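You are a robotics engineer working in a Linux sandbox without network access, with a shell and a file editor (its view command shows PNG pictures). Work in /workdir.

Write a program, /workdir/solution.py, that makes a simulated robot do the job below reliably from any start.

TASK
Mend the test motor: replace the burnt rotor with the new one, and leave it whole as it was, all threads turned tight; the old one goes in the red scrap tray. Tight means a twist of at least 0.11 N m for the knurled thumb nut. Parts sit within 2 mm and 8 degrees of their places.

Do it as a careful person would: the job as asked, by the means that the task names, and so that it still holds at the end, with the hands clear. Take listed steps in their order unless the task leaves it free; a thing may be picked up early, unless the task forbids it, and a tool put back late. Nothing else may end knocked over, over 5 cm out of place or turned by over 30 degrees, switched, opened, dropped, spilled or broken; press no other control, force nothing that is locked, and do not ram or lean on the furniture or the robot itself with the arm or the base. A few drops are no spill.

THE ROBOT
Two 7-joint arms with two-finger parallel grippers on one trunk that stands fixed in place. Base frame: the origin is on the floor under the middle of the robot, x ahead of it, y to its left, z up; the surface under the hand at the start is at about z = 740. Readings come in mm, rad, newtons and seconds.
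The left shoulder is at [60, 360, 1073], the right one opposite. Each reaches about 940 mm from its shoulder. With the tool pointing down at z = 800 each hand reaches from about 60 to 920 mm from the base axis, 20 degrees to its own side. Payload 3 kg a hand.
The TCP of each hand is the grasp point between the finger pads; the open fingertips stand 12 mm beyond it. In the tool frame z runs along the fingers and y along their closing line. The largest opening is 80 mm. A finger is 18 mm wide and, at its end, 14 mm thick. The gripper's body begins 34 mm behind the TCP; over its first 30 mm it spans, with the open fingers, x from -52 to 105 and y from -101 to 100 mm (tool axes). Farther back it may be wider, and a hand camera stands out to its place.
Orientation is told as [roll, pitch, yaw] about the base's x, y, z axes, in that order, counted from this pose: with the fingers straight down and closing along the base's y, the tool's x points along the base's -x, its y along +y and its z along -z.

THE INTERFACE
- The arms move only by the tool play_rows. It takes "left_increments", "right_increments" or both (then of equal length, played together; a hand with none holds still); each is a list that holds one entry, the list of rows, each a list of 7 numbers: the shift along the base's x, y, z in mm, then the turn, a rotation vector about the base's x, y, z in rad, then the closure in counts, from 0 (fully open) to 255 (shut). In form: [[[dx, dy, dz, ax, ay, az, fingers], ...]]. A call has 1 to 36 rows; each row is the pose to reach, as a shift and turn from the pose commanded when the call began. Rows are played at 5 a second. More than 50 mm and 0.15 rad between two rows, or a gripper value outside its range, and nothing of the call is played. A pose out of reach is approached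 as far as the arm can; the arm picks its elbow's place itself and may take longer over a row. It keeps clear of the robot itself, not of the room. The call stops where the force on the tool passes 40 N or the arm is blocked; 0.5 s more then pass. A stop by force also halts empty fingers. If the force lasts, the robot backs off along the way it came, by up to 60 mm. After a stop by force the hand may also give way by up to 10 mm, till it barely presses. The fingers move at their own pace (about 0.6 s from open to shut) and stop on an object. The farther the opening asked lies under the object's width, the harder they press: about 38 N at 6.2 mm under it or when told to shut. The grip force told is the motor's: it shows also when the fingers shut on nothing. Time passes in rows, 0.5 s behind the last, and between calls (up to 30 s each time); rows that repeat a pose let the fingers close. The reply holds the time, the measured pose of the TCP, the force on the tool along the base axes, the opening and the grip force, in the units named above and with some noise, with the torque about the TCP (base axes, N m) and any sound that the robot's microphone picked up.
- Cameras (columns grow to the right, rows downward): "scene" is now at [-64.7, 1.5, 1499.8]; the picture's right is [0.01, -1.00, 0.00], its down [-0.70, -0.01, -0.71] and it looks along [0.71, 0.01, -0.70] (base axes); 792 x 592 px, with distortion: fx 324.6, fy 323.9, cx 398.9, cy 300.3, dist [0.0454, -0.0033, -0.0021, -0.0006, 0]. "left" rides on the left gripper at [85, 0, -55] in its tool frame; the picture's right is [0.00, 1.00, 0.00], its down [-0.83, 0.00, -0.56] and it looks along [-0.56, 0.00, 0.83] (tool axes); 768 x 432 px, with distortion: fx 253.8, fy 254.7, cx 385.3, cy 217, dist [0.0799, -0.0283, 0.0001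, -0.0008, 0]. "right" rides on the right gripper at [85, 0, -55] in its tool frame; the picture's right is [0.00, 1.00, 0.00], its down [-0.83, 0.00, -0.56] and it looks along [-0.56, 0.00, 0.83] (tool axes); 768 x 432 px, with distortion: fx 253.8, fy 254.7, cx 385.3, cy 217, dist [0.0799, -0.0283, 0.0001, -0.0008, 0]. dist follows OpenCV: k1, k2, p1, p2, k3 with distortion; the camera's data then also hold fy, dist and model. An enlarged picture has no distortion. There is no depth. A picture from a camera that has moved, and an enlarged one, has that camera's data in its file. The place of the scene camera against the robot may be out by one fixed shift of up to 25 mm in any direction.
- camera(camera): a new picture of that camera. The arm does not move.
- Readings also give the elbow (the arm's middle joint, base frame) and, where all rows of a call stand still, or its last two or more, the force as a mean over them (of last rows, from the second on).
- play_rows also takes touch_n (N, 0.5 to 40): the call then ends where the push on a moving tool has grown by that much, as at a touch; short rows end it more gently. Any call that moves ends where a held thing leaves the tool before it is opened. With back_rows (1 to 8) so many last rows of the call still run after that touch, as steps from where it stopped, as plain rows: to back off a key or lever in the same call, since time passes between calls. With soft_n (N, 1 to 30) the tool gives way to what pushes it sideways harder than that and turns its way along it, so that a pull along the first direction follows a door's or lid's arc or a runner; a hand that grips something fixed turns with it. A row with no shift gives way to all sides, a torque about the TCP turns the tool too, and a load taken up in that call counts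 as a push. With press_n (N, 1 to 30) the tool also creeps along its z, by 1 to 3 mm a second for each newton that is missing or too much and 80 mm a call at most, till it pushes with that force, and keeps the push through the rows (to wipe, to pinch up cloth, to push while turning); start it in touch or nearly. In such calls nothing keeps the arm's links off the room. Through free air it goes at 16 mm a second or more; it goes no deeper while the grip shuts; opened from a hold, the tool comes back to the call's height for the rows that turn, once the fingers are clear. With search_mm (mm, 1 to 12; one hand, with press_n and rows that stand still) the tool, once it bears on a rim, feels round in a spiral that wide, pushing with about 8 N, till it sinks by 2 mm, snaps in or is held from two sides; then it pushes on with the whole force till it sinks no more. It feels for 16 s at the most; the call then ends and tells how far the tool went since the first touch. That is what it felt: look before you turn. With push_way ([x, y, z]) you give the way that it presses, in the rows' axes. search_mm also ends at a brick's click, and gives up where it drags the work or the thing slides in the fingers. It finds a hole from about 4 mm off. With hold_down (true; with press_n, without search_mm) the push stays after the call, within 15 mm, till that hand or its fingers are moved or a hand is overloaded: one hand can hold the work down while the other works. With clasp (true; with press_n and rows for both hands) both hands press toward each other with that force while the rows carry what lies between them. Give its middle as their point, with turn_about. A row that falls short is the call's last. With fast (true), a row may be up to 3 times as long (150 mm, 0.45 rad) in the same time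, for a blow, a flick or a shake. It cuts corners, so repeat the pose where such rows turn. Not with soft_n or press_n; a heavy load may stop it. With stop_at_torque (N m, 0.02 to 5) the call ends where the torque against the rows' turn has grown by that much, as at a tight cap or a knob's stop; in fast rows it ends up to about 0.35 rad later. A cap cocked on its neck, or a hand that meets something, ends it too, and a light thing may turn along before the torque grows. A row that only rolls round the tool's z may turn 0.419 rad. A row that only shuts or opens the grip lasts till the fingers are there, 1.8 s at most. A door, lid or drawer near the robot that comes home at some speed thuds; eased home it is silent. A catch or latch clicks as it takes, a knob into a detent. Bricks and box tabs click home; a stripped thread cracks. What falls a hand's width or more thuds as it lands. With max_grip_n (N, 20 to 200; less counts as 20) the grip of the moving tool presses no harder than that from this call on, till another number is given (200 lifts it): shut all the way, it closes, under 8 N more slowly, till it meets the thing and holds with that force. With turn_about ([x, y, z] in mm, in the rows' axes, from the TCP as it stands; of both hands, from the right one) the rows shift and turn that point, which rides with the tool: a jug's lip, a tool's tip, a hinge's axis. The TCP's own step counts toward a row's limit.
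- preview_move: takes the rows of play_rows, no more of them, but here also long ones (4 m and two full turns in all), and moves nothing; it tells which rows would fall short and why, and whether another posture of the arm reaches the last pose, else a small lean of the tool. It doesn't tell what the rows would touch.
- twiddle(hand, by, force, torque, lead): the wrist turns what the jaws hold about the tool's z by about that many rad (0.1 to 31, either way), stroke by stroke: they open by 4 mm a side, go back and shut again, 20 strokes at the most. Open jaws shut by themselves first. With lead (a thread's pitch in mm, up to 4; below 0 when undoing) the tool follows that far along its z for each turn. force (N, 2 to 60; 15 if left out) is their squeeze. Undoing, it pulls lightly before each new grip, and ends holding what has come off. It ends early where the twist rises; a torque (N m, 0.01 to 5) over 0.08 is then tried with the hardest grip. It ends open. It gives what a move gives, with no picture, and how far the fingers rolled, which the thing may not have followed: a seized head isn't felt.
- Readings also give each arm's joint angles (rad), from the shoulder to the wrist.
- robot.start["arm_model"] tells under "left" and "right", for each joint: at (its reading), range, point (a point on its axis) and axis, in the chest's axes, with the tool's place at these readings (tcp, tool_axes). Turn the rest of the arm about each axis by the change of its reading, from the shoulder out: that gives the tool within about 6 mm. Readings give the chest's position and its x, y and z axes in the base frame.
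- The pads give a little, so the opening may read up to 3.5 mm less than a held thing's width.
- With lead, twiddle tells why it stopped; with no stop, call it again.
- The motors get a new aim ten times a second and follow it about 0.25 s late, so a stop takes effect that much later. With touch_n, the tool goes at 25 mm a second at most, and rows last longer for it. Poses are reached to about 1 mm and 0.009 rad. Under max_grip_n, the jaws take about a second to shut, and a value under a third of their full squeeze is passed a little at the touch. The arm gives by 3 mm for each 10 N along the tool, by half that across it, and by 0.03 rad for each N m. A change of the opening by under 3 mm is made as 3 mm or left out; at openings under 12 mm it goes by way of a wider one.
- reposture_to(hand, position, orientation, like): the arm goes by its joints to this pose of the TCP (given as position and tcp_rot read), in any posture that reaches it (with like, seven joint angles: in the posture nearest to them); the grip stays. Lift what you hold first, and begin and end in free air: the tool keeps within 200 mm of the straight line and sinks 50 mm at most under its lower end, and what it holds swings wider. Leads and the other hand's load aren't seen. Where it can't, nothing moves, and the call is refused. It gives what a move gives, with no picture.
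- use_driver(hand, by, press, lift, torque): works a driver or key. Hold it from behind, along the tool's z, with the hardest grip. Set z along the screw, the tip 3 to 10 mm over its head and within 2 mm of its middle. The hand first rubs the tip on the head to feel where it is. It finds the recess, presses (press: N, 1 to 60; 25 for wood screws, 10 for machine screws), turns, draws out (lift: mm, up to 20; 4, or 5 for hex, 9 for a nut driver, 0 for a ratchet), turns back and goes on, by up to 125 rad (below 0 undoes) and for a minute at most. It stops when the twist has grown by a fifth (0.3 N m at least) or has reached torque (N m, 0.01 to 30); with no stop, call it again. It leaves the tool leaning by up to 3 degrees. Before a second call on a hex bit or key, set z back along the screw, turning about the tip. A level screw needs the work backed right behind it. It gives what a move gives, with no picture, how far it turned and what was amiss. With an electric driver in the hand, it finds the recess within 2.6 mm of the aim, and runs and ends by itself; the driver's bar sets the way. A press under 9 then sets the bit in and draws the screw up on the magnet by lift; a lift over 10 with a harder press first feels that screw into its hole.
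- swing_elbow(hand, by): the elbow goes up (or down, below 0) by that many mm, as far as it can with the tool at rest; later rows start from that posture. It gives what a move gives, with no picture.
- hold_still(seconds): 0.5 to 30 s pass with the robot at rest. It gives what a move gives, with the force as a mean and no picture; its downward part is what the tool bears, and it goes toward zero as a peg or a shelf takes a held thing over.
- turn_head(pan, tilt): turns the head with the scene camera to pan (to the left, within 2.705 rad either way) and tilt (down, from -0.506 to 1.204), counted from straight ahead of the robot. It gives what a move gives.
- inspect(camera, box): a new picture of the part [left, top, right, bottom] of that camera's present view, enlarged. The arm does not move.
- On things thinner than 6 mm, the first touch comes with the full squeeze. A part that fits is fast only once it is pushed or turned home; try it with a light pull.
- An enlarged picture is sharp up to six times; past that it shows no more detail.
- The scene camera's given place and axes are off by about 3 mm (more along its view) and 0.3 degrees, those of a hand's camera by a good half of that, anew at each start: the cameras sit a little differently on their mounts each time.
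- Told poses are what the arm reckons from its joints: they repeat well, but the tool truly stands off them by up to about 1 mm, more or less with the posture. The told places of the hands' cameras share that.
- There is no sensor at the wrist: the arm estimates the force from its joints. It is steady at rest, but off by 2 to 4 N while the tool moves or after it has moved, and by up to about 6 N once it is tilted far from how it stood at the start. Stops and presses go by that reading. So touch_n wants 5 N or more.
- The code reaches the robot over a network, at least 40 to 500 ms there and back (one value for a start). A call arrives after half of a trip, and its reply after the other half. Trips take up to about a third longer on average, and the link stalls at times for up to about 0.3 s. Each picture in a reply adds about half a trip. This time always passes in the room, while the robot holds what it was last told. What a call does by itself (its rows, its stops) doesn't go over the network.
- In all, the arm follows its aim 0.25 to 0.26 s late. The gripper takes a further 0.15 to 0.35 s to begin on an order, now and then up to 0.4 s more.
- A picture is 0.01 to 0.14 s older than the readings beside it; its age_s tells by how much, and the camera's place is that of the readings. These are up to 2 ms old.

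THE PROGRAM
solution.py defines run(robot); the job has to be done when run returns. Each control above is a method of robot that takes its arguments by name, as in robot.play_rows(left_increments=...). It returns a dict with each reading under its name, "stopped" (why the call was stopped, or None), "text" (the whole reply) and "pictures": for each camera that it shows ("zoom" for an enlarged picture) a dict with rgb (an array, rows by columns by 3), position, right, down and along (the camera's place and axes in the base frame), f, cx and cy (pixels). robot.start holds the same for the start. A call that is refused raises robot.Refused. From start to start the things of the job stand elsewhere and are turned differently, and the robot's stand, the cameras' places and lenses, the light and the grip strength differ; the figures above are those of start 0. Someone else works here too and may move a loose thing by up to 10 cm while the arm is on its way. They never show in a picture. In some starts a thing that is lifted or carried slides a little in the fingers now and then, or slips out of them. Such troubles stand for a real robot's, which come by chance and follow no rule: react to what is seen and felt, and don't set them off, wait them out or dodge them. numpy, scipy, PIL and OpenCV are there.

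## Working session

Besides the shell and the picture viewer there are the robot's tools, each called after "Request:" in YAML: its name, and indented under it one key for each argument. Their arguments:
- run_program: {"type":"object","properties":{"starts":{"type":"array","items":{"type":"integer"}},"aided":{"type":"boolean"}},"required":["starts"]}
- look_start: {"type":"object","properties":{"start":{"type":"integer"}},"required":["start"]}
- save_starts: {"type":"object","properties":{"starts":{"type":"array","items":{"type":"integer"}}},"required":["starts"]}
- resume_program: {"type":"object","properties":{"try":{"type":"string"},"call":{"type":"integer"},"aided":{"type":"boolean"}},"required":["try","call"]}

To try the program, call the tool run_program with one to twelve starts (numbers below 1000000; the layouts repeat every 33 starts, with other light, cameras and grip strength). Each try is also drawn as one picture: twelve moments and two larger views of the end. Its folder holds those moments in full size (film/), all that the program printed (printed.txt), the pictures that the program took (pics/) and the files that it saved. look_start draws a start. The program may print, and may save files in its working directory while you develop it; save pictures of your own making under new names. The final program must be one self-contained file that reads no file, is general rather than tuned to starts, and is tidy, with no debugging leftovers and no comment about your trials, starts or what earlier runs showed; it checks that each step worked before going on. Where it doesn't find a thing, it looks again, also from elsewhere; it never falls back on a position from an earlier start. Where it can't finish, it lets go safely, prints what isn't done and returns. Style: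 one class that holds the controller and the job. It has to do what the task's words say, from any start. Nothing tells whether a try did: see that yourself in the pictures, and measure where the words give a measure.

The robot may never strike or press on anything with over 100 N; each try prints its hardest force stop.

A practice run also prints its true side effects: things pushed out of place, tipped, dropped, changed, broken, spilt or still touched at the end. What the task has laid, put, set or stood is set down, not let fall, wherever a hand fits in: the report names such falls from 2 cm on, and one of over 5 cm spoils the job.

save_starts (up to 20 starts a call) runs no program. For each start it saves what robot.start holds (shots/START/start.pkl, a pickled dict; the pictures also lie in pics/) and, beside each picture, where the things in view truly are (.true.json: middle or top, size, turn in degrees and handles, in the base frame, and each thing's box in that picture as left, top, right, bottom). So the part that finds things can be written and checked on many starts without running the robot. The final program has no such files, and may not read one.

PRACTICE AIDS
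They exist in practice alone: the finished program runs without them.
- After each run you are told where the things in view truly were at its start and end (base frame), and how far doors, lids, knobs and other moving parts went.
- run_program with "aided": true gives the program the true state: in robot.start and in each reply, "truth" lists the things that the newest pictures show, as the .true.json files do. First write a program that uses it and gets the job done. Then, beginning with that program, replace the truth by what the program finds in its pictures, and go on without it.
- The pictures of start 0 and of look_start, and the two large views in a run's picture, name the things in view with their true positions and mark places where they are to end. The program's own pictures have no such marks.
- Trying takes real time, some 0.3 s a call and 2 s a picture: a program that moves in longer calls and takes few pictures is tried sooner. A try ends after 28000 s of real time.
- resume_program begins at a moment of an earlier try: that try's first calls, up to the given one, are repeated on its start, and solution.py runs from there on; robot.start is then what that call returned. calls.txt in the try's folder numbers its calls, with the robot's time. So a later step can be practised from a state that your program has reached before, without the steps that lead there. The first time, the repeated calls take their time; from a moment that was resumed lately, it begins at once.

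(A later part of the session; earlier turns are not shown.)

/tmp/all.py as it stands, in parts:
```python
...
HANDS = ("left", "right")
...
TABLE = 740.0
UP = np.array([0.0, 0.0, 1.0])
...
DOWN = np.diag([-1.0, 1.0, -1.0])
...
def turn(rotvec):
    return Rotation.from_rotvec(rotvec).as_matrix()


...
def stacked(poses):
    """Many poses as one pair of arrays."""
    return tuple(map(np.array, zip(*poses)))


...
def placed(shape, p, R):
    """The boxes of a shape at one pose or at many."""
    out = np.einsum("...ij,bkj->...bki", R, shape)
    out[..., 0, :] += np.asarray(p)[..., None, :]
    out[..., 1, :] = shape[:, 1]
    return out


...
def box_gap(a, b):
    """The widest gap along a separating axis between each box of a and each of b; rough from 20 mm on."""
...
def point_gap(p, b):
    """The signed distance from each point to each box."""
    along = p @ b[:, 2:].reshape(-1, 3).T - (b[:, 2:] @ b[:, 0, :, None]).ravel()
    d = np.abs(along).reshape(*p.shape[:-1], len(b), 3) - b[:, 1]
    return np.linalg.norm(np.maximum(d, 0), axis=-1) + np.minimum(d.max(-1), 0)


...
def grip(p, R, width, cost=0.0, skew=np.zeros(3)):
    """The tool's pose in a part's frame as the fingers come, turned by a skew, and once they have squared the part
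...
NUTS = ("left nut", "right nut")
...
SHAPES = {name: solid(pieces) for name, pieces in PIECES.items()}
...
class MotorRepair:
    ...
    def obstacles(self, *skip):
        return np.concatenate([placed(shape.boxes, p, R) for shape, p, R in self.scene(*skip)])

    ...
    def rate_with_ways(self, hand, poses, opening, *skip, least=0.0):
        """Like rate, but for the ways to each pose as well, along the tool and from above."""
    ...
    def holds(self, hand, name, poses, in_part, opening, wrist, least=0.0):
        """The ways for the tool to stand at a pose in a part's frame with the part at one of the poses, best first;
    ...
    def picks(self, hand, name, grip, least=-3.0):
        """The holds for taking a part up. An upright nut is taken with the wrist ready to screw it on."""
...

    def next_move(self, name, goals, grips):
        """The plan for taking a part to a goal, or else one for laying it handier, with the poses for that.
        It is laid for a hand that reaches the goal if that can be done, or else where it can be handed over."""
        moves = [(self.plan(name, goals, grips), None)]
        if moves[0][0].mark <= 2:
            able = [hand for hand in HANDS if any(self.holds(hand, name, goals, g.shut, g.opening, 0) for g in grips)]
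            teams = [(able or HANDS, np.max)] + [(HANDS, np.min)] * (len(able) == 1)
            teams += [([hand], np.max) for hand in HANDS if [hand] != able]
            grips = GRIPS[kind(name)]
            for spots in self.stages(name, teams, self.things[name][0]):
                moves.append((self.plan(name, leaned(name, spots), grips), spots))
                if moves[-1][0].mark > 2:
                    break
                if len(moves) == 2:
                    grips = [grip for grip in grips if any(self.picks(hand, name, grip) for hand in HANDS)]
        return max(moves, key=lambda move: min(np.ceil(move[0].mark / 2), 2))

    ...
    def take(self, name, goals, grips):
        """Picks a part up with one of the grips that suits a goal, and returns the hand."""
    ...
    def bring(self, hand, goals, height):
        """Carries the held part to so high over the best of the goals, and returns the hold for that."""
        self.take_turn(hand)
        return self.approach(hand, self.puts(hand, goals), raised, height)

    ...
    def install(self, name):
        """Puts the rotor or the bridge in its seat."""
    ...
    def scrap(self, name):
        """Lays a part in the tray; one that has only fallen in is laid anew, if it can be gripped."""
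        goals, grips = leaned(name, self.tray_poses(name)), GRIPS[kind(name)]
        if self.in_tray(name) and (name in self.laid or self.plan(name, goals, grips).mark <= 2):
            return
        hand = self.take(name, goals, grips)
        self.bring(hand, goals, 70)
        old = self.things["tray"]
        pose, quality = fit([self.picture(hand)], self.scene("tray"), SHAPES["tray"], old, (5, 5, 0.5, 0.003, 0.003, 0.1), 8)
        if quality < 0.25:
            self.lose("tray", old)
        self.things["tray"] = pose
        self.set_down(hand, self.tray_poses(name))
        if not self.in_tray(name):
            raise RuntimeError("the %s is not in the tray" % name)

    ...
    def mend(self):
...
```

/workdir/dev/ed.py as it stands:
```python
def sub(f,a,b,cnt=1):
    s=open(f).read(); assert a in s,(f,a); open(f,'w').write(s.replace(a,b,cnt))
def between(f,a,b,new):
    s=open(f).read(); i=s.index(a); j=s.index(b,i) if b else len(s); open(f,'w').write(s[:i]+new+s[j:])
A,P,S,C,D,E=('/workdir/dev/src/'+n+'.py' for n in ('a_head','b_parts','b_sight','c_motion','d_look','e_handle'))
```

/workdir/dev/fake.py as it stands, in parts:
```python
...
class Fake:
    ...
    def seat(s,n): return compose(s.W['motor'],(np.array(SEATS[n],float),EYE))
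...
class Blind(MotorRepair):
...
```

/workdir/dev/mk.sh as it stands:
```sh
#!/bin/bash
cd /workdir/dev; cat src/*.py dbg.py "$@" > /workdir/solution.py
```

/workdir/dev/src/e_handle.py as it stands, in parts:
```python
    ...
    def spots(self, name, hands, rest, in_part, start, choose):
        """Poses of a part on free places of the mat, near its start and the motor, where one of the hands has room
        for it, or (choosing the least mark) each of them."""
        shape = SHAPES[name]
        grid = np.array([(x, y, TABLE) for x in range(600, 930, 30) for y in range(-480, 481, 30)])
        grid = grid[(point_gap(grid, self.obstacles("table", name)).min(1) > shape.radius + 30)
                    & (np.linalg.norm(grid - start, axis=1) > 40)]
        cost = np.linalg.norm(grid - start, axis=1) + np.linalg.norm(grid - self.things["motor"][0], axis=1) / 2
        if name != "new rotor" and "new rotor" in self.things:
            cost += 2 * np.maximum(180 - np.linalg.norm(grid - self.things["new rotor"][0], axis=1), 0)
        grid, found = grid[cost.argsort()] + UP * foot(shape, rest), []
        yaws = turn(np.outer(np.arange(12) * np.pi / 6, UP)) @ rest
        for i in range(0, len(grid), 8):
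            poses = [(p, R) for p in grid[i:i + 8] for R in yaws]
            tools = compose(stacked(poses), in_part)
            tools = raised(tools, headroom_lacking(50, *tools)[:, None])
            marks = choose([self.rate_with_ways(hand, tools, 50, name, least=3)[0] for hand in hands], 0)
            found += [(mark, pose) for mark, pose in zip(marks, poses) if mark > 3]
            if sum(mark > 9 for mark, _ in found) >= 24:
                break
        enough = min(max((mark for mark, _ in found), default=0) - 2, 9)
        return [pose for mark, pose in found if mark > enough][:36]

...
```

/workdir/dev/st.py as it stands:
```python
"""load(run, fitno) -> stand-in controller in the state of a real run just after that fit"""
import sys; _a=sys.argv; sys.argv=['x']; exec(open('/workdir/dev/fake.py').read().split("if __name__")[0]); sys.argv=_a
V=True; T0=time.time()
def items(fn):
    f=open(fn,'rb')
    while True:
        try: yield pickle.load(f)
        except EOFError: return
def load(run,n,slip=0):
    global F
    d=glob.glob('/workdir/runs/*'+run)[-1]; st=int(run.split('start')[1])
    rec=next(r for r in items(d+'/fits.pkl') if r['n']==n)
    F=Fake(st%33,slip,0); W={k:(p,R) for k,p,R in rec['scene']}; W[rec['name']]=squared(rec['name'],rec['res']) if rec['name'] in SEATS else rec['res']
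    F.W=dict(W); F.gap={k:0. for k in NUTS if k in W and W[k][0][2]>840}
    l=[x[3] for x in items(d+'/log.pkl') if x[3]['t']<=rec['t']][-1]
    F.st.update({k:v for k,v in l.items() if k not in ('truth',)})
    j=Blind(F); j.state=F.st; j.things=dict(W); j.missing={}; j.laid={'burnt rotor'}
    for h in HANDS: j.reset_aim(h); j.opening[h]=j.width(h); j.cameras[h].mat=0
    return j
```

```bash
cd /workdir/dev; export OMP_NUM_THREADS=1; pkill -f fake.py; (timeout 150 python -u fake.py -v -s 0.15 -r 3 16 > /tmp/o1 2>&1 &); timeout 100 python -u fake.py -v -s 0.15 -r 3 17 > /tmp/o2 2>&1; timeout 50 python -u fake.py -v -s 0.15 -r 3 8 > /tmp/o3 2>&1;  tail -12 /tmp/o1 | cut -c1-160; echo; tail -8 /tmp/o2 | cut -c1-160; echo; grep -B6 -A2 touch /tmp/o3 | cut -c1-160
```

```text
== start 16
  set left left nut [780.6 330.2 747.2] t 110 1
  set right right nut [ 689.4 -240.   747.1] t 204 2
  pick right bridge cost 0.0 [770.3 -19.8 842. ] [0. 0. 1.] mark [10.9] t 204 3
  set right bridge [ 839.8 -299.7  771.5] t 226 3
  pick left burnt rotor cost 0.0 [770.1 -19.8 792.4] [0. 0. 1.] mark [2.7] t 226 4
   ** slipped burnt rotor [ 843.1 -137.2  754.1] [1. 0. 0.]
Trouble: the burnt rotor has slipped from the fingers
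  pick right burnt rotor cost 1.0 [ 843.3 -136.9  754.1] [ 0.7 -0.7  0. ] mark [11.5] t 256 57
  set right burnt rotor [ 690.2 -359.5  754.3] t 273 57
  pick right burnt rotor cost 0.0 [ 690.2 -359.5  754.3] [ 0.5 -0.9  0. ] mark [11.1] t 273 145
  set right burnt rotor [ 719.8 -390.8  754.2] t 294 145

  pick right left nut cost 0.0 [ 839.9 -359.5  746.4] [0. 0. 1.] mark [10.1] t 384 16
  pick right right nut cost 0.0 [ 809.5 -269.7  746.6] [0. 0. 1.] mark [12.0] t 523 17
   ** slipped right nut [ 649.7 -121.8  746.5] [0. 0. 1.]
Trouble: the right nut has slipped from the fingers
Trouble: the right nut lies where no hand can take it
Trouble: the right nut lies where no hand can take it
Trouble: the right nut lies where no hand can take it
Trouble: the right nut lies where no hand can take it
```

```bash
cd /workdir/dev; export OMP_NUM_THREADS=1; pkill -f fake.py; cat > t13.py <<'E'
import sys; ST,SEED,TT=map(int,sys.argv[1:4]); sys.argv=['x']
exec(open('fake.py').read().split("if __name__")[0])
V=True
class B(Blind):
    def stages(self,name,teams,start):
        if F.st['t']>TT: print('   teams',[(h,c.__name__) for h,c in teams])
        for s in super().stages(name,teams,start): yield s
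    def spots(self,name,hands,rest,in_part,start,choose):
        t=time.time(); r=super().spots(name,hands,rest,in_part,start,choose)
        if F.st['t']>TT: print('   spots',hands,choose.__name__,in_part[1][:,2],len(r),sorted({tuple(map(int,p[:2])) for p,_ in r})[:8],round(time.time()-t,1))
        return r
    def plan(self,name,goals,grips):
        t=time.time(); r=super().plan(name,goals,grips)
        if F.st['t']>TT: print('   plan',len(goals),len(grips),r.hand,round(r.mark,1),r.grip and round(r.grip.cost,1),round(time.time()-t,1))
        return r
    def pick(self,*a):
        if F.st['t']>TT:
            print({k:v[0] for k,v in self.things.items()}); super().pick(*a); sys.exit()
        return super().pick(*a)
F=Fake(ST,.15,ST+100*SEED); T0=time.time(); B(F).mend()
E
timeout 200 python -u t13.py 16 3 230 2>&1 | tail -22 | cut -c1-420
```

```text
  set left left nut [780.6 330.2 747.2] t 110 1
  set right right nut [ 689.4 -240.   747.1] t 204 2
  pick right bridge cost 0.0 [770.3 -19.8 842. ] [0. 0. 1.] mark [10.9] t 204 3
  set right bridge [ 839.8 -299.7  771.5] t 226 3
  pick left burnt rotor cost 0.0 [770.1 -19.8 792.4] [0. 0. 1.] mark [2.7] t 226 4
   ** slipped burnt rotor [ 843.1 -137.2  754.1] [1. 0. 0.]
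Trouble: the burnt rotor has slipped from the fingers
   plan 36 365 None -inf None 8.3
   teams [(['left'], 'max'), (('left', 'right'), 'min'), (['right'], 'max')]
   spots ['left'] max [-0.7  0.  -0.7] 36 [(600, 300), (600, 330), (600, 360), (630, 330), (630, 360), (660, 360), (660, 390), (690, 390)] 0.2
   plan 108 365 None -inf None 25.8
   spots ('left', 'right') min [-0.7  0.  -0.7] 0 [] 0.7
   spots ['right'] max [-0.7  0.  -0.7] 36 [(600, -330), (630, -330), (660, -360), (690, -390), (690, -360), (720, -390), (720, -360), (750, -390)] 0.1
   plan 108 141 right 11.5 1.0 0.4
{'table': array([  0.,   0., 740.]), 'leaflet': array([621.4, -19.8, 739.5]), 'tray': array([770. , 205.3, 740.1]), 'base': array([770. , -20. , 739.7]), 'motor': array([769.9, -20.4, 740. ]), 'holder': array([ 769.9, -200.1,  739.8]), 'new rotor': array([684.8,  43.2, 754.5]), 'left nut': array([780.6, 330.2, 747.2]), 'right nut': array([ 689.4, -240. ,  747.1]), 'bridge': array([ 839.8, -299.7,  771.5]), 'burnt rot
  pick right burnt rotor cost 1.0 [ 843.3 -136.9  754.1] [ 0.7 -0.7  0. ] mark [11.5] t 256 54
```

View /workdir/shots/16/pics/000_scene.png

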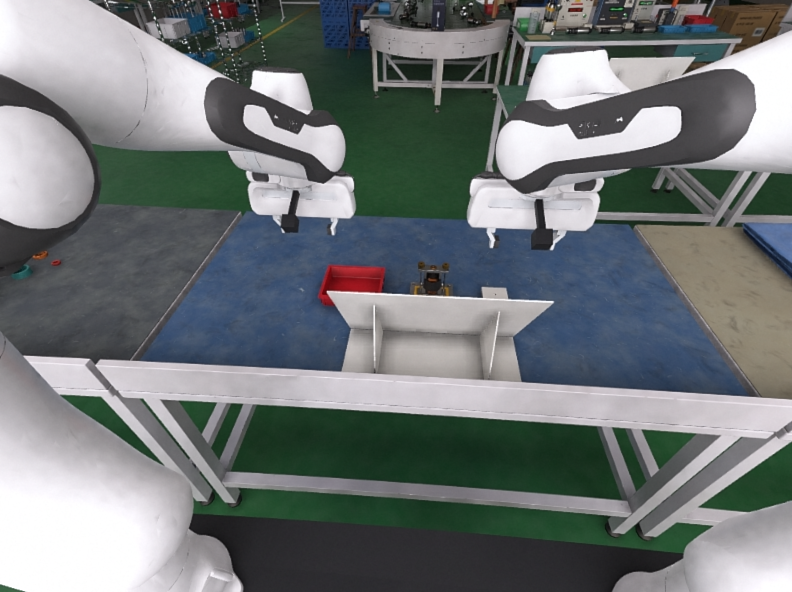

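```bash
cd /workdir/dev; export OMP_NUM_THREADS=1; python - <<'E'
from ed import *
between(E,'        shape = SHAPES[name]\n        grid = np.array(','        if name != "new rotor" and','''        shape, around = SHAPES[name], self.obstacles("table", name)
        grid = np.array([(x, y, TABLE) for x in range(600, 930, 30) for y in range(-480, 481, 30)])
        grid = grid[(point_gap(grid, around).min(1) > 39) & (np.linalg.norm(grid - start, axis=1) > 40)]
        cost = (np.linalg.norm(grid - start, axis=1) + np.linalg.norm(grid - self.things["motor"][0], axis=1) / 2
                + 1000 * (point_gap(grid, around).min(1) < shape.radius + 30))
''')
sub(E,'''            found += [(mark, pose) for mark''','''            marks = np.minimum(marks, box_gap(placed(shape.boxes, *stacked(poses)), around).min((1, 2)) - 10)
            found += [(mark, pose) for mark''')
E
timeout 200 python -u t13.py 16 3 230 2>&1 | tail -9 | cut -c1-300
```

```text
   plan 36 365 None -inf None 10.4
   teams [(['left'], 'max'), (('left', 'right'), 'min'), (['right'], 'max')]
   spots ['left'] max [-0.7  0.  -0.7] 36 [(600, 300), (600, 330), (600, 360), (630, 330), (630, 360), (660, 360), (660, 390), (690, 390)] 0.3
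   plan 108 365 None -inf None 32.2
   spots ('left', 'right') min [-0.7  0.  -0.7] 0 [] 1.5
   spots ['right'] max [-0.7  0.  -0.7] 36 [(600, -330), (630, -330), (660, -360), (690, -390), (690, -360), (720, -390), (720, -360), (750, -390)] 0.1
   plan 108 141 right 11.5 1.0 0.5
{'table': array([  0.,   0., 740.]), 'leaflet': array([621.4, -19.8, 739.5]), 'tray': array([770. , 205.3, 740.1]), 'base': array([770. , -20. , 739.7]), 'motor': array([769.9, -20.4, 740. ]), 'holder': array([ 769.9, -200.1,  739.8]), 'new rotor': array([684.8,  43.2, 754.5]), 'left nut': array([78
  pick right burnt rotor cost 1.0 [ 843.3 -136.9  754.1] [ 0.7 -0.7  0. ] mark [11.5] t 256 67
```

```bash
cd /workdir/dev; export OMP_NUM_THREADS=1; cat > t14.py <<'E'
import sys; ST=int(sys.argv[1]); sys.argv=['x']
exec(open('fake.py').read().split("if __name__")[0])
F=Fake(ST,0,0); m=Blind(F); m.things=dict(F.W)
for n in ('bridge','burnt rotor',*NUTS): del m.things[n]
print({k:v[0][:2] for k,v in m.things.items()})
yaws=turn(np.outer(np.arange(12)*np.pi/6,UP))
for x in range(930,650,-30):
    s=''
    for y in range(240,-241,-30):
        t=stacked([(np.array([x,y,756.]),R@turn([0,a,0])@DOWN) for R in yaws for a in (0,.3,-.3,.6,-.6)])
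        k=[m.rate_with_ways(h,t,40,least=3)[0].reshape(12,5) for h in HANDS]
        s+=' '+''.join(c.upper() if v[:,0].max()>3 else c if v.max()>3 else '.' for c,v in zip('lr',k))
    print(x,s)
E
python t14.py 16; python t14.py 2
```

```text
{'table': array([0., 0.]), 'leaflet': array([622., -20.]), 'tray': array([770., 205.]), 'base': array([770., -20.]), 'motor': array([770., -20.]), 'holder': array([ 770., -200.]), 'new rotor': array([684.7,  43.2])}
930  .. .. .. .. .. .. .. .. .. .. .. .. .. .. .. .. ..
900  .. .. .. .. .. .. .. .. .. .. .. .. .. .. .. .r .r
870  l. l. l. l. l. .. .. .. .. .. .. .. .r .r .r .r .r
840  .. .. .. .. .. l. .. .. .. .. .. .. .r .r .r .R .R
810  .. .. .. .. .. L. .. .. .. .. .. .. .R .R .. .. .R
780  .. .. .. .. .. l. .. .. .. .. .. .. .R .R .. .. ..
750  .. .. .. .. .. l. .. .. .. .. .. .. .R .R .. .. ..
720  .. .. .. .. .. Lr .. .. .. .. .. .r .R .R .R .R .R
690  .. .. .. .. L. .. .. .. .. .. .. .R .R .R .R .R .R
660  l. l. l. .. .. .. .. .. .. .. .. .. .r .r .r .r .r
{'table': array([0., 0.]), 'leaflet': array([574. , -55.3]), 'tray': array([720., 205.]), 'base': array([720., -20.]), 'motor': array([720., -20.]), 'holder': array([ 823., -112.]), 'new rotor': array([ 757.9, -125.9])}
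930  .. .. .. .. .. .. .. .. .. .. .. .. .. .. .. .. ..
900  l. l. .. .. .. .. .. .. .. .. .. .. .. .. .. .. ..
870  l. l. l. l. l. l. l. .. .. .. .. .. .. .. .r .r .r
840  L. L. l. l. l. l. l. .. .. .. .. .. .. .. .r .r .R
810  L. L. L. L. L. L. l. l. .. .. .. .. .. .. .R .R .R
780  .. .. .. .. .. L. L. .. .. .. .. .. .. .. .R .R .R
750  .. .. .. .. .. L. .. .. .. .. .. .. .. .. .R .R .R
720  .. .. .. .. .. l. .. .. .. .. .. .. .. .. .R .R .R
690  .. .. .. .. .. L. .. .. .. .. .. .. LR .R .R .R .R
660  .. .. .. .. .. LR LR .. .. .. .. LR LR lR lR .R .R
```

```bash
cd /workdir/dev; export OMP_NUM_THREADS=1; python - <<'E'
from ed import *
sub(E,'''    def next_move(self, name''','''    def able(self, name, goals, grips):
        """The hands that can bring a part to one of the goals."""
        return [hand for hand in HANDS if any(self.holds(hand, name, goals, g.shut, g.opening, 0) for g in grips)]

    def next_move(self, name''')
sub(E,'''            able = [hand for hand in HANDS if any(self.holds(hand, name, goals, g.shut, g.opening, 0) for g in grips)]
''','''            able = self.able(name, goals, grips)
''')
sub(E,'''        """Lays a part in the tray; one that has only fallen in is laid anew, if it can be gripped."""
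''','''        """Lays a rotor in the tray. One that has only fallen in is laid anew, if it can be gripped; one that has
        fallen to the far side is handed over by way of the motor."""
''')
sub(E,'''        hand = self.take(name, goals, grips)
        self.bring(hand, goals, 70)''','''        if (not any(self.picks(hand, name, grip) for hand in self.able(name, goals, grips[:1]) for grip in grips)
                and len(self.able(name, [self.seat(name)], grips[:1])) == len(HANDS)):
            self.install(name)
        hand = self.take(name, goals, grips)
        self.bring(hand, goals, 70)''')
E
(timeout 300 python -u fake.py -v -s 0.15 -r 3 16 > /tmp/o1 2>&1 &); timeout 100 python -u fake.py -v -s 0.15 -r 3 8 > /tmp/o3 2>&1; sleep 20; tail -22 /tmp/o1 | cut -c1-160; echo; grep -B6 -A2 touch /tmp/o3 | cut -c1-160
```

```text
  sweep left [832.6  89.1 761.4] [773.1  89.1 761.4]
  sweep left [770.1  89.1 761.4] [716.6  89.1 761.4]
   !! touch left bridge -15.9 [835.6  89.1 761.4] holding None
  pick left bridge cost 4.9 [717.   89.1 753.3] [-0.9  0.5  0.1] mark [8.2] t 536 36
  set left bridge [660.7 359.9 753.1] t 553 37
  pick left bridge cost 2.0 [660.7 359.9 753.1] [0.3 0.9 0.1] mark [12.0] t 553 39
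   !! touch left bridge -3.1 [620.5 336.4 755.8] holding None
  set left bridge [630.3 330.5 771.8] t 578 39
  pick left bridge cost 0.6 [630.3 330.5 771.8] [ 0. -0.  1.] mark [6.9] t 578 40
   ** slipped bridge [658.  179.8 753. ] [-1.   0.   0.1]
Trouble: the bridge has slipped from the fingers
  pick left bridge cost 5.8 [658.4 179.8 752.8] [-0.7  0.7  0.1] mark [4.0] t 608 43
   !! touch left bridge -5.4 [659.9 349.8 806.6] holding None
Trouble: the bridge is not where it was
  pick left bridge cost 2.0 [658.1 359.7 753. ] [-0.6  0.8  0.1] mark [5.7] t 645 46
   !! touch left bridge -2.6 [620.3 335.6 755.3] holding None
  set left bridge [630.6 329.7 771.8] t 669 46
  pick left bridge cost 0.6 [630.6 329.7 771.8] [-0.  0.  1.] mark [6.8] t 669 46
  pick left left nut cost 0.0 [780.6 330.2 747.2] [0. 0. 1.] mark [12.0] t 703 47
  pick right right nut cost 0.0 [ 689.4 -240.   747.1] [0. 0. 1.] mark [9.9] t 833 48
The motor is mended.
    16 OK sim 984 cpu 49 pics 84 slips 5 worst (-0.5, 'left nut', 726.8)

  pick right bridge cost 2.0 [ 672.6 -291.1  743.2] [ 0.  0. -1.] mark [12.0] t 361 57
  set right bridge [ 720.1 -270.2  753.1] t 396 58
  pick right bridge cost 2.0 [ 720.1 -270.2  753.1] [0.9 0.5 0.1] mark [10.5] t 396 61
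   ** slipped bridge [ 762.1 -343.1  753. ] [1.  0.  0.1]
Trouble: the bridge has slipped from the fingers
  pick right bridge cost 2.0 [ 762.4 -343.   752.8] [ 0.5 -0.9  0.1] mark [12.0] t 427 65
   !! touch right bridge -2.9 [ 770.4 -294.3  755.5] holding None
  set right bridge [ 780.4 -299.7  772.1] t 451 65
  pick right bridge cost 0.6 [ 780.4 -299.7  772.1] [ 0. -0.  1.] mark [12.0] t 451 65
```

```bash
cd /workdir/dev; ./mk.sh; python -c "import ast;ast.parse(open('/workdir/solution.py').read())"; cp -r src bak/src_031
```

```text
(no output)
```

Request:
run_program:
  starts: [100,101,102,103,104,105,106,107,108,109,110,111]
  aided: true

```text
start 100: the program ran to its end; ended at 694 s after 338 calls; force stops 0; side effects: none; picture: runs/031_start100/film.png
truly, at the start (base frame, mm): motor frame middle [770.0, -20.0, 798.0], turned 90.0 degrees; field stator middle [770.0, -20.0, 793.0], turned 90.0 degrees; new rotor middle [684.0, -229.0, 754.0], turned -38.0 degrees; bearing bridge middle [770.0, -20.0, 827.0], turned 90.0 degrees; knurled thumb nut middle [770.0, -53.0, 848.0], turned 90.0 degrees; knurled thumb nut middle [770.0, 13.0, 848.0], turned 90.0 degrees; burnt rotor middle [770.0, -20.0, 798.0], turned 90.0 degrees; red scrap tray top [770.0, 205.0, 743.0], turned 90.0 degrees; leaflet middle [519.0, -17.0, 873.0], turned 89.0 degrees; rotor holder middle [770.0, -200.0, 748.0], turned 90.0 degrees; red scrap tray middle [770.0, 205.0, 760.0], turned 90.0 degrees
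truly, at the end (base frame, mm): motor frame middle [770.0, -20.0, 798.0], turned 89.0 degrees; field stator middle [770.0, -20.0, 793.0], turned 89.0 degrees; new rotor middle [770.0, -20.0, 798.0], turned 176.0 degrees; bearing bridge middle [770.0, -20.0, 827.0], turned 89.0 degrees; knurled thumb nut middle [770.0, -53.0, 848.0], turned -40.0 degrees; knurled thumb nut middle [770.0, 13.0, 848.0], turned -165.0 degrees; burnt rotor middle [770.0, 206.0, 758.0], turned 1.0 degrees; red scrap tray top [770.0, 205.0, 743.0], turned 90.0 degrees; red scrap tray middle [770.0, 205.0, 760.0], turned 90.0 degrees; rotor holder middle [770.0, -200.0, 748.0], turned 90.0 degrees
Trouble at 517: the right nut has shifted in the fingers
The motor is mended.
sim t 693.9 calls 338 pics 43 cpu 20

start 101: the program ran to its end; ended at 722 s after 325 calls; force stops 0; side effects: none; picture: runs/031_start101/film.png
truly, at the start (base frame, mm): motor frame middle [720.0, -20.0, 798.0], turned 90.0 degrees; field stator middle [720.0, -20.0, 793.0], turned 90.0 degrees; new rotor middle [752.0, -127.0, 755.0], turned -79.0 degrees; bearing bridge middle [720.0, -20.0, 827.0], turned 90.0 degrees; knurled thumb nut middle [720.0, -53.0, 848.0], turned 90.0 degrees; knurled thumb nut middle [720.0, 13.0, 848.0], turned 90.0 degrees; burnt rotor middle [720.0, -20.0, 798.0], turned 90.0 degrees; red scrap tray top [720.0, 205.0, 743.0], turned 90.0 degrees; leaflet middle [478.0, -57.0, 873.0], turned 91.0 degrees; red scrap tray middle [720.0, 205.0, 760.0], turned 90.0 degrees; rotor holder middle [823.0, -112.0, 748.0], turned 99.0 degrees
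truly, at the end (base frame, mm): motor frame middle [720.0, -20.0, 798.0], turned 89.0 degrees; field stator middle [721.0, -21.0, 793.0], turned 89.0 degrees; new rotor middle [720.0, -20.0, 798.0], turned -174.0 degrees; bearing bridge middle [720.0, -21.0, 827.0], turned 89.0 degrees; knurled thumb nut middle [720.0, -53.0, 848.0], turned -47.0 degrees; knurled thumb nut middle [720.0, 13.0, 848.0], turned -167.0 degrees; burnt rotor middle [716.0, 212.0, 758.0], turned 112.0 degrees; red scrap tray top [720.0, 205.0, 743.0], turned 90.0 degrees; red scrap tray middle [720.0, 205.0, 760.0], turned 90.0 degrees
Trouble at 276: the burnt rotor is not where it was
The motor is mended.
sim t 721.5 calls 325 pics 42 cpu 26

start 102: the program ran to its end; ended at 727 s after 339 calls; force stops 0; side effects: none; picture: runs/031_start102/film.png
truly, at the start (base frame, mm): motor frame middle [720.0, 30.0, 798.0], turned 90.0 degrees; field stator middle [720.0, 30.0, 793.0], turned 90.0 degrees; new rotor middle [649.0, -158.0, 754.0], turned 171.0 degrees; bearing bridge middle [720.0, 30.0, 827.0], turned 90.0 degrees; knurled thumb nut middle [720.0, -3.0, 848.0], turned 90.0 degrees; knurled thumb nut middle [720.0, 63.0, 848.0], turned 90.0 degrees; burnt rotor middle [720.0, 30.0, 798.0], turned 90.0 degrees; red scrap tray top [720.0, 255.0, 743.0], turned 90.0 degrees; leaflet middle [479.0, 50.0, 873.0], turned 90.0 degrees; red scrap tray middle [720.0, 255.0, 760.0], turned 90.0 degrees; rotor holder middle [720.0, -150.0, 748.0], turned 90.0 degrees
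truly, at the end (base frame, mm): motor frame middle [720.0, 30.0, 798.0], turned 90.0 degrees; field stator middle [720.0, 30.0, 793.0], turned 89.0 degrees; new rotor middle [720.0, 30.0, 798.0], turned 171.0 degrees; bearing bridge middle [719.0, 29.0, 827.0], turned 89.0 degrees; knurled thumb nut middle [720.0, -3.0, 848.0], turned -65.0 degrees; knurled thumb nut middle [720.0, 63.0, 848.0], turned -125.0 degrees; burnt rotor middle [729.0, 256.0, 758.0], turned -1.0 degrees; red scrap tray top [720.0, 255.0, 743.0], turned 90.0 degrees; red scrap tray middle [720.0, 255.0, 760.0], turned 90.0 degrees
Trouble at 117: the left nut has slipped from the fingers
Trouble at 291: the burnt rotor is not where it was
The motor is mended.
sim t 726.8 calls 339 pics 43 cpu 36

start 103: the program ran to its end; ended at 722 s after 325 calls; force stops 0; side effects: none; picture: runs/031_start103/film.png
truly, at the start (base frame, mm): motor frame middle [720.0, -20.0, 798.0], turned 90.0 degrees; field stator middle [720.0, -20.0, 793.0], turned 90.0 degrees; new rotor middle [640.0, -121.0, 754.0], turned -108.0 degrees; bearing bridge middle [720.0, -20.0, 827.0], turned 90.0 degrees; knurled thumb nut middle [720.0, -53.0, 848.0], turned 90.0 degrees; knurled thumb nut middle [720.0, 13.0, 848.0], turned 90.0 degrees; burnt rotor middle [720.0, -20.0, 798.0], turned 90.0 degrees; red scrap tray top [720.0, 205.0, 743.0], turned 90.0 degrees; leaflet middle [476.0, -20.0, 873.0], turned 90.0 degrees; red scrap tray middle [720.0, 205.0, 760.0], turned 90.0 degrees; rotor holder middle [720.0, -200.0, 748.0], turned 90.0 degrees
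truly, at the end (base frame, mm): motor frame middle [720.0, -20.0, 798.0], turned 89.0 degrees; field stator middle [720.0, -20.0, 793.0], turned 89.0 degrees; new rotor middle [720.0, -20.0, 798.0], turned -161.0 degrees; bearing bridge middle [719.0, -20.0, 827.0], turned 89.0 degrees; knurled thumb nut middle [720.0, -53.0, 848.0], turned -44.0 degrees; knurled thumb nut middle [720.0, 13.0, 848.0], turned -164.0 degrees; burnt rotor middle [715.0, 225.0, 758.0], turned -62.0 degrees; red scrap tray top [720.0, 205.0, 743.0], turned 90.0 degrees; red scrap tray middle [720.0, 205.0, 760.0], turned 90.0 degrees; rotor holder middle [720.0, -200.0, 748.0], turned 90.0 degrees
Trouble at 277: the burnt rotor is not where it was
Trouble at 306: the new rotor is not where it was
The motor is mended.
sim t 721.8 calls 325 pics 46 cpu 33

start 104: the program ran to its end; ended at 699 s after 329 calls; force stops 0; side effects: none; picture: runs/031_start104/film.png
truly, at the start (base frame, mm): motor frame middle [720.0, 80.0, 798.0], turned 90.0 degrees; field stator middle [720.0, 80.0, 793.0], turned 90.0 degrees; new rotor middle [627.0, 58.0, 754.0], turned 124.0 degrees; bearing bridge middle [720.0, 80.0, 827.0], turned 90.0 degrees; knurled thumb nut middle [720.0, 47.0, 848.0], turned 90.0 degrees; knurled thumb nut middle [720.0, 113.0, 848.0], turned 90.0 degrees; burnt rotor middle [720.0, 80.0, 798.0], turned 90.0 degrees; red scrap tray top [720.0, 305.0, 743.0], turned 90.0 degrees; rotor holder middle [720.0, -100.0, 748.0], turned 90.0 degrees; leaflet middle [476.0, 80.0, 873.0], turned 90.0 degrees; red scrap tray middle [720.0, 305.0, 760.0], turned 90.0 degrees
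truly, at the end (base frame, mm): motor frame middle [720.0, 80.0, 798.0], turned 90.0 degrees; field stator middle [719.0, 80.0, 793.0], turned 91.0 degrees; new rotor middle [720.0, 80.0, 798.0], turned 132.0 degrees; bearing bridge middle [719.0, 81.0, 827.0], turned 89.0 degrees; knurled thumb nut middle [720.0, 47.0, 848.0], turned -72.0 degrees; knurled thumb nut middle [720.0, 113.0, 848.0], turned -139.0 degrees; burnt rotor middle [720.0, 307.0, 758.0], turned 179.0 degrees; red scrap tray top [720.0, 305.0, 743.0], turned 90.0 degrees; red scrap tray middle [720.0, 305.0, 760.0], turned 90.0 degrees
The motor is mended.
sim t 698.8 calls 329 pics 39 cpu 23

start 105: the program ran to its end; ended at 674 s after 305 calls; force stops 0; side effects: none; picture: runs/031_start105/film.png
truly, at the start (base frame, mm): motor frame middle [770.0, 30.0, 798.0], turned 90.0 degrees; field stator middle [770.0, 30.0, 793.0], turned 90.0 degrees; new rotor middle [689.0, -64.0, 754.0], turned 75.0 degrees; bearing bridge middle [770.0, 30.0, 827.0], turned 90.0 degrees; knurled thumb nut middle [770.0, -3.0, 848.0], turned 90.0 degrees; knurled thumb nut middle [770.0, 63.0, 848.0], turned 90.0 degrees; burnt rotor middle [770.0, 30.0, 798.0], turned 90.0 degrees; red scrap tray top [770.0, 255.0, 743.0], turned 90.0 degrees; leaflet middle [526.0, 30.0, 873.0], turned 90.0 degrees; red scrap tray middle [770.0, 255.0, 760.0], turned 90.0 degrees; rotor holder middle [770.0, -150.0, 748.0], turned 90.0 degrees
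truly, at the end (base frame, mm): motor frame middle [770.0, 30.0, 798.0], turned 90.0 degrees; field stator middle [770.0, 30.0, 793.0], turned 89.0 degrees; new rotor middle [770.0, 30.0, 798.0], turned 152.0 degrees; bearing bridge middle [770.0, 31.0, 827.0], turned 90.0 degrees; knurled thumb nut middle [770.0, -3.0, 848.0], turned -97.0 degrees; knurled thumb nut middle [770.0, 63.0, 848.0], turned -139.0 degrees; burnt rotor middle [775.0, 255.0, 758.0], turned -1.0 degrees; red scrap tray top [770.0, 255.0, 743.0], turned 90.0 degrees; red scrap tray middle [770.0, 255.0, 760.0], turned 90.0 degrees
The motor is mended.
sim t 674.4 calls 305 pics 39 cpu 21

start 106: the program ran to its end; ended at 700 s after 318 calls; force stops 0; side effects: none; picture: runs/031_start106/film.png
truly, at the start (base frame, mm): motor frame middle [720.0, 80.0, 798.0], turned 90.0 degrees; field stator middle [720.0, 80.0, 793.0], turned 90.0 degrees; new rotor middle [689.0, -211.0, 754.0], turned 136.0 degrees; bearing bridge middle [720.0, 80.0, 827.0], turned 90.0 degrees; knurled thumb nut middle [720.0, 47.0, 848.0], turned 90.0 degrees; knurled thumb nut middle [720.0, 113.0, 848.0], turned 90.0 degrees; burnt rotor middle [720.0, 80.0, 798.0], turned 90.0 degrees; red scrap tray top [720.0, 305.0, 743.0], turned 90.0 degrees; leaflet middle [517.0, 63.0, 873.0], turned 89.0 degrees; rotor holder middle [720.0, -100.0, 748.0], turned 90.0 degrees; red scrap tray middle [720.0, 305.0, 760.0], turned 90.0 degrees
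truly, at the end (base frame, mm): motor frame middle [720.0, 80.0, 798.0], turned 89.0 degrees; field stator middle [719.0, 80.0, 793.0], turned 89.0 degrees; new rotor middle [720.0, 80.0, 798.0], turned 168.0 degrees; bearing bridge middle [720.0, 80.0, 827.0], turned 89.0 degrees; knurled thumb nut middle [720.0, 47.0, 848.0], turned -44.0 degrees; knurled thumb nut middle [720.0, 113.0, 848.0], turned -166.0 degrees; burnt rotor middle [720.0, 305.0, 758.0], turned 180.0 degrees; red scrap tray top [720.0, 305.0, 743.0], turned 90.0 degrees; red scrap tray middle [720.0, 305.0, 760.0], turned 90.0 degrees
The motor is mended.
sim t 699.5 calls 318 pics 46 cpu 26

start 107: the program ran to its end; ended at 660 s after 314 calls; force stops 0; side effects: none; picture: runs/031_start107/film.png
truly, at the start (base frame, mm): motor frame middle [720.0, 30.0, 798.0], turned 90.0 degrees; field stator middle [720.0, 30.0, 793.0], turned 90.0 degrees; new rotor middle [638.0, -23.0, 754.0], turned -50.0 degrees; bearing bridge middle [720.0, 30.0, 827.0], turned 90.0 degrees; knurled thumb nut middle [720.0, -3.0, 848.0], turned 90.0 degrees; knurled thumb nut middle [720.0, 63.0, 848.0], turned 90.0 degrees; burnt rotor middle [720.0, 30.0, 798.0], turned 90.0 degrees; red scrap tray top [720.0, 255.0, 743.0], turned 90.0 degrees; leaflet middle [470.0, 23.0, 873.0], turned 89.0 degrees; rotor holder middle [720.0, -150.0, 748.0], turned 90.0 degrees; red scrap tray middle [720.0, 255.0, 760.0], turned 90.0 degrees
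truly, at the end (base frame, mm): motor frame middle [720.0, 30.0, 798.0], turned 89.0 degrees; field stator middle [719.0, 29.0, 793.0], turned 90.0 degrees; new rotor middle [720.0, 30.0, 798.0], turned 176.0 degrees; bearing bridge middle [720.0, 29.0, 827.0], turned 89.0 degrees; knurled thumb nut middle [720.0, -3.0, 848.0], turned -44.0 degrees; knurled thumb nut middle [720.0, 63.0, 848.0], turned -169.0 degrees; burnt rotor middle [732.0, 254.0, 758.0], turned 0.0 degrees; red scrap tray top [720.0, 255.0, 743.0], turned 90.0 degrees; red scrap tray middle [720.0, 255.0, 760.0], turned 90.0 degrees
Trouble at 272: the burnt rotor is not where it was
The motor is mended.
sim t 660.1 calls 314 pics 42 cpu 26

start 108: the program ran to its end; ended at 776 s after 356 calls; force stops 0; side effects: none; picture: runs/031_start108/film.png
truly, at the start (base frame, mm): motor frame middle [720.0, -70.0, 798.0], turned 90.0 degrees; field stator middle [720.0, -70.0, 793.0], turned 90.0 degrees; new rotor middle [756.0, 47.0, 754.0], turned 57.0 degrees; bearing bridge middle [720.0, -70.0, 827.0], turned 90.0 degrees; knurled thumb nut middle [720.0, -103.0, 848.0], turned 90.0 degrees; knurled thumb nut middle [720.0, -37.0, 848.0], turned 90.0 degrees; burnt rotor middle [720.0, -70.0, 798.0], turned 90.0 degrees; red scrap tray top [720.0, 155.0, 743.0], turned 90.0 degrees; red scrap tray middle [720.0, 155.0, 760.0], turned 90.0 degrees; rotor holder middle [720.0, -250.0, 748.0], turned 90.0 degrees; leaflet middle [505.0, 28.0, 873.0], turned 86.0 degrees
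truly, at the end (base frame, mm): motor frame middle [720.0, -70.0, 798.0], turned 89.0 degrees; field stator middle [721.0, -70.0, 793.0], turned 87.0 degrees; new rotor middle [720.0, -70.0, 798.0], turned 179.0 degrees; bearing bridge middle [720.0, -71.0, 827.0], turned 89.0 degrees; knurled thumb nut middle [720.0, -103.0, 848.0], turned -11.0 degrees; knurled thumb nut middle [720.0, -37.0, 848.0], turned -170.0 degrees; burnt rotor middle [707.0, 180.0, 758.0], turned -62.0 degrees; red scrap tray top [720.0, 155.0, 743.0], turned 90.0 degrees; rotor holder middle [720.0, -250.0, 748.0], turned 90.0 degrees
Trouble at 270: the burnt rotor is not where it was
Trouble at 536: the right nut is not where it was
Trouble at 561: the right nut has slipped from the fingers
The motor is mended.
sim t 775.8 calls 356 pics 50 cpu 41

start 109: the program ran to its end; ended at 819 s after 349 calls; force stops 0; side effects: none; picture: runs/031_start109/film.png
truly, at the start (base frame, mm): motor frame middle [770.0, 30.0, 798.0], turned 90.0 degrees; field stator middle [770.0, 30.0, 793.0], turned 90.0 degrees; new rotor middle [886.0, -131.0, 754.0], turned 108.0 degrees; bearing bridge middle [770.0, 30.0, 827.0], turned 90.0 degrees; knurled thumb nut middle [770.0, -3.0, 848.0], turned 90.0 degrees; knurled thumb nut middle [770.0, 63.0, 848.0], turned 90.0 degrees; burnt rotor middle [770.0, 30.0, 798.0], turned 90.0 degrees; red scrap tray top [749.0, 158.0, 743.0], turned 1.0 degrees; leaflet middle [525.0, 38.0, 873.0], turned 92.0 degrees; rotor holder middle [770.0, -150.0, 748.0], turned 90.0 degrees; red scrap tray middle [749.0, 158.0, 760.0], turned 1.0 degrees
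truly, at the end (base frame, mm): motor frame middle [770.0, 30.0, 798.0], turned 89.0 degrees; field stator middle [769.0, 30.0, 793.0], turned 89.0 degrees; new rotor middle [770.0, 30.0, 798.0], turned 177.0 degrees; bearing bridge middle [770.0, 30.0, 827.0], turned 89.0 degrees; knurled thumb nut middle [770.0, -3.0, 848.0], turned -45.0 degrees; knurled thumb nut middle [770.0, 63.0, 848.0], turned -171.0 degrees; burnt rotor middle [750.0, 156.0, 758.0], turned 1.0 degrees; red scrap tray top [749.0, 158.0, 743.0], turned 1.0 degrees
Trouble at 335: the new rotor is not where it was
The motor is mended.
sim t 819.0 calls 349 pics 45 cpu 29

start 110: the program ran to its end; ended at 729 s after 319 calls; force stops 0; side effects: none; picture: runs/031_start110/film.png
truly, at the start (base frame, mm): motor frame middle [720.0, -70.0, 798.0], turned 90.0 degrees; field stator middle [720.0, -70.0, 793.0], turned 90.0 degrees; new rotor middle [885.0, -163.0, 754.0], turned 166.0 degrees; bearing bridge middle [720.0, -70.0, 827.0], turned 90.0 degrees; knurled thumb nut middle [720.0, -103.0, 848.0], turned 90.0 degrees; knurled thumb nut middle [720.0, -37.0, 848.0], turned 90.0 degrees; burnt rotor middle [720.0, -70.0, 798.0], turned 90.0 degrees; red scrap tray top [720.0, 155.0, 743.0], turned 90.0 degrees; leaflet middle [472.0, -100.0, 873.0], turned 88.0 degrees; red scrap tray middle [720.0, 155.0, 760.0], turned 90.0 degrees; rotor holder middle [720.0, -250.0, 748.0], turned 90.0 degrees
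truly, at the end (base frame, mm): motor frame middle [720.0, -70.0, 798.0], turned 90.0 degrees; field stator middle [719.0, -70.0, 793.0], turned 89.0 degrees; new rotor middle [720.0, -70.0, 798.0], turned -165.0 degrees; bearing bridge middle [719.0, -70.0, 827.0], turned 89.0 degrees; knurled thumb nut middle [720.0, -103.0, 848.0], turned -52.0 degrees; knurled thumb nut middle [720.0, -37.0, 848.0], turned -126.0 degrees; burnt rotor middle [709.0, 169.0, 758.0], turned -63.0 degrees; red scrap tray top [720.0, 155.0, 743.0], turned 90.0 degrees; rotor holder middle [720.0, -250.0, 748.0], turned 90.0 degrees; leaflet middle [472.0, -100.0, 873.0], turned 88.0 degrees
Trouble at 287: the burnt rotor is not where it was
The motor is mended.
sim t 729.1 calls 319 pics 42 cpu 25

start 111: the program ran to its end; ended at 653 s after 302 calls; force stops 0; side effects: none; picture: runs/031_start111/film.png
truly, at the start (base frame, mm): motor frame middle [720.0, -70.0, 798.0], turned 90.0 degrees; field stator middle [720.0, -70.0, 793.0], turned 90.0 degrees; new rotor middle [869.0, -163.0, 754.0], turned -8.0 degrees; bearing bridge middle [720.0, -70.0, 827.0], turned 90.0 degrees; knurled thumb nut middle [720.0, -103.0, 848.0], turned 90.0 degrees; knurled thumb nut middle [720.0, -37.0, 848.0], turned 90.0 degrees; burnt rotor middle [720.0, -70.0, 798.0], turned 90.0 degrees; red scrap tray top [720.0, 155.0, 743.0], turned 90.0 degrees; leaflet middle [519.0, -166.0, 873.0], turned 85.0 degrees; red scrap tray middle [720.0, 155.0, 760.0], turned 90.0 degrees; rotor holder middle [720.0, -250.0, 748.0], turned 90.0 degrees
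truly, at the end (base frame, mm): motor frame middle [720.0, -70.0, 798.0], turned 89.0 degrees; field stator middle [721.0, -71.0, 793.0], turned 89.0 degrees; new rotor middle [720.0, -71.0, 798.0], turned 167.0 degrees; bearing bridge middle [719.0, -71.0, 827.0], turned 89.0 degrees; knurled thumb nut middle [720.0, -103.0, 848.0], turned -42.0 degrees; knurled thumb nut middle [720.0, -37.0, 848.0], turned -158.0 degrees; burnt rotor middle [740.0, 166.0, 758.0], turned -150.0 degrees; red scrap tray top [720.0, 155.0, 743.0], turned 90.0 degrees; leaflet middle [519.0, -166.0, 873.0], turned 85.0 degrees; rotor holder middle [720.0, -250.0, 748.0], turned 90.0 degrees
Trouble at 265: the burnt rotor is not where it was
The motor is mended.
sim t 653.1 calls 302 pics 39 cpu 22
```

```bash
cd /workdir/dev; cat tw.py lg.sh mkres.py; python tw.py 031 2>&1 | tail -30 | cut -c1-220; ls old | head -40
```

```text
import glob,re,sys,numpy as np
free,slip=[],[]
for d in sorted(glob.glob('/workdir/runs/%s_*'%sys.argv[1])):
    seqs=[];cur=None
    for l in open(d+'/log.txt'):
        if l.startswith('==') :
            if 'screw_on' in l: cur=[]; seqs.append(cur)
            else: cur=None
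        m=re.match(r'  twist (\S+) after (\S+)',l)
        if m and cur is not None: cur.append((float(m[1]),float(m[2])))
    for s in seqs:
        if not s: continue
        t,a=np.array(s).T; c=np.cumsum(a)+5.2
        print(d[-7:],'%.0f'%c[-1],' '.join('%d'%round(x*100)+('|' if c0-a0<38.5<=c0 else '') for x,c0,a0 in zip(t,c,a)))
        free+=list(t[(c<37)&(a<2)]); slip+=list(t[(c>41.5)])
for n,x in(('free',free),('slip',slip)):
    x=np.array(x)
    if len(x): print(n,len(x),x.mean().round(3),x.std().round(3),(x>0.11).mean().round(2))
#!/bin/bash
# lg.sh RUN from to : log lines between sim times, strokes left out
d=$(ls -d /workdir/runs/*$1 | tail -1)
awk -v a=${2:-0} -v b=${3:-9999} '/^  #[0-9]+ [0-9]/{t=$2} /^==/{t=$2} t>=a&&t<=b' $d/log.txt | grep -v ' pic v' | grep -v "${4:-stroke<}" | sed -e 's/right hand out of reach, approached as far as the arm can/OOR/;s/left hand out of reach, approached as far as the arm can/OOR/;s/ q2 / /;s/ q6 / /;s/, /,/g;s/  */ /g' | cut -c1-${W:-190}
"""mkres.py RUN fitno 'python code using j' : solution.py that goes on from that moment; prints the call to resume at"""
exec(open('/workdir/dev/st.py').read())
import base64,subprocess
run,n,code=_a[1],int(_a[2]),_a[3]
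d=glob.glob('/workdir/runs/*'+run)[-1]; j=load(run,n); recs=[r for r in items(d+'/fits.pkl')]
rec=next(r for r in recs if r['n']==n)
cams={}
import json
for h in HANDS:
    c=j.cameras[h]; v=[w for r in recs for w in r['views'] if w['hand']==h]
    full=next(w for w in v if len(w['dist'])>2 and w['size'][0]==768 and abs(w['dist'][0])>0)
    lens={k:full[k] for k in('place','axes','focal','middle','dist','size')}
    w=v[-1]; mount=compose(inverse(w['tool']),(w['place'],w['axes'].T))
    cams[h]=dict(lens=lens,told=c.told,mount=mount,mat=w['mat'])
call=[x for x in items(d+'/log.pkl') if x[3]['t']<=rec['t']][-1]
S=dict(things=j.things,cams=cams,arms=j.arms,opening=j.opening)
def plain(x):
    if isinstance(x,np.ndarray): return ('A',x.tolist())
    if isinstance(x,dict): return {k:plain(v) for k,v in x.items()}
    if isinstance(x,(tuple,list)): return [plain(v) for v in x]
    return x.item() if isinstance(x,np.generic) else x
open('/tmp/res.py','w').write('''
def _un(x):
    if isinstance(x,tuple): return np.array(x[1])
    if isinstance(x,dict): return {k:_un(v) for k,v in x.items()}
    return tuple(_un(v) for v in x) if isinstance(x,list) else x
_ST=_un(%r)
class Res(Dbg):
    def arm_model(self,h): return _ST['arms'][h]
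    def camera_model(self,h): c=dict(_ST['cams'][h]); c['lens']=SimpleNamespace(**c['lens']); return SimpleNamespace(**c)
def run(robot):
    j=Res(_Rob(robot)); j.things=dict(_ST['things']); j.missing={}; j.opening=dict(_ST['opening']); j.laid={'burnt rotor'}
    def step(f,*a):
        for _ in range(6):
            if j.attempt(j.tidy_up) and j.attempt(f,*a): return print('done',f.__name__,*a)
    %s
'''%(plain(S),code))
subprocess.run(['./mk.sh','/tmp/res.py']); print('resume',d.split('/')[-1],'call',call[0])
tart100 44 -2 0 -1 -2 0 -3 -2 -2 10| 20 11 19 8 14
tart100 47 -4 4 12 2 1 -3 5 2 12| 3 -3 10 25 6 0 3 24
tart101 43 -9 6 3 1 -2 -7 -5 2 0| 16 20 12 6
tart101 50 -2 2 -5 1 9 9 1 5 4| -3 4 20 5 -4 9 26 10 4 6 22
tart102 44 -5 -2 0 2 -2 5 -1 -3 2| 17 16 6 9 14
tart102 51 1 3 4 1 5 10 1 -1 5| -2 4 11 20 0 1 -3 15 -3 0 6 16
tart103 43 -3 -1 -1 -5 -6 3 -2 -1 10| 1 14 19 12
tart103 45 -1 -2 4 2 0 3 8 5 -9| 2 7 27 14 11 17
tart104 43 -1 -2 -3 2 0 -2 1 -3 8| 18 12 1 12
tart104 52 -1 -2 -1 -2 -6 0 -2 -1 3| 5 9 2 -5 4 7 -2 3 12 20 9 -4 11
tart105 43 0 1 -3 -1 -2 -2 1 8 16| 11 15 5 11
tart105 43 1 -1 -3 -1 0 -7 8 12 21| 3 25 29 23
tart106 43 -1 11 0 3 -2 -1 -2 0 8| 21 15 11 20
tart106 43 -1 -5 -2 2 -2 -2 5 10 -1| 16 20 12 -5
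tart107 43 7 -2 -2 1 -3 17 2 3 28| 14 13 11 8
tart107 45 -3 1 -2 0 0 9 4 7 -2| -1 24 13 -4 7 14
tart108 44 13 -10 2 1 -7 1 -2 -4 0| 13 12 5 9 17
tart108 51 8 3 3 -2 -6 18 4 8 10| 1 5 0 13 4 3 0 25 3 0 11 34
tart109 43 -2 -2 -3 0 -2 -9 -1 1 12| 14 13 12 20
tart109 53 -3 -1 3 -1 9 2 0 -1 2| -2 22 10 0 9 6 9 2 5 25 7 -1 2 18
tart110 47 -9 -2 6 5 2 -2 -5 -3 12| 15 9 0 9 10 -2 7 25
tart110 43 -1 4 3 -1 5 -4 2 5 3| 14 21 13 2
tart111 44 7 15 -2 3 7 5 -3 0 2| 9 14 16 11 16
tart111 46 -3 1 4 3 3 14 0 -2 16| 6 -3 3 21 -4 -3 12
free 24 0.007 0.035 0.0
slip 109 0.094 0.086 0.37
src1
```

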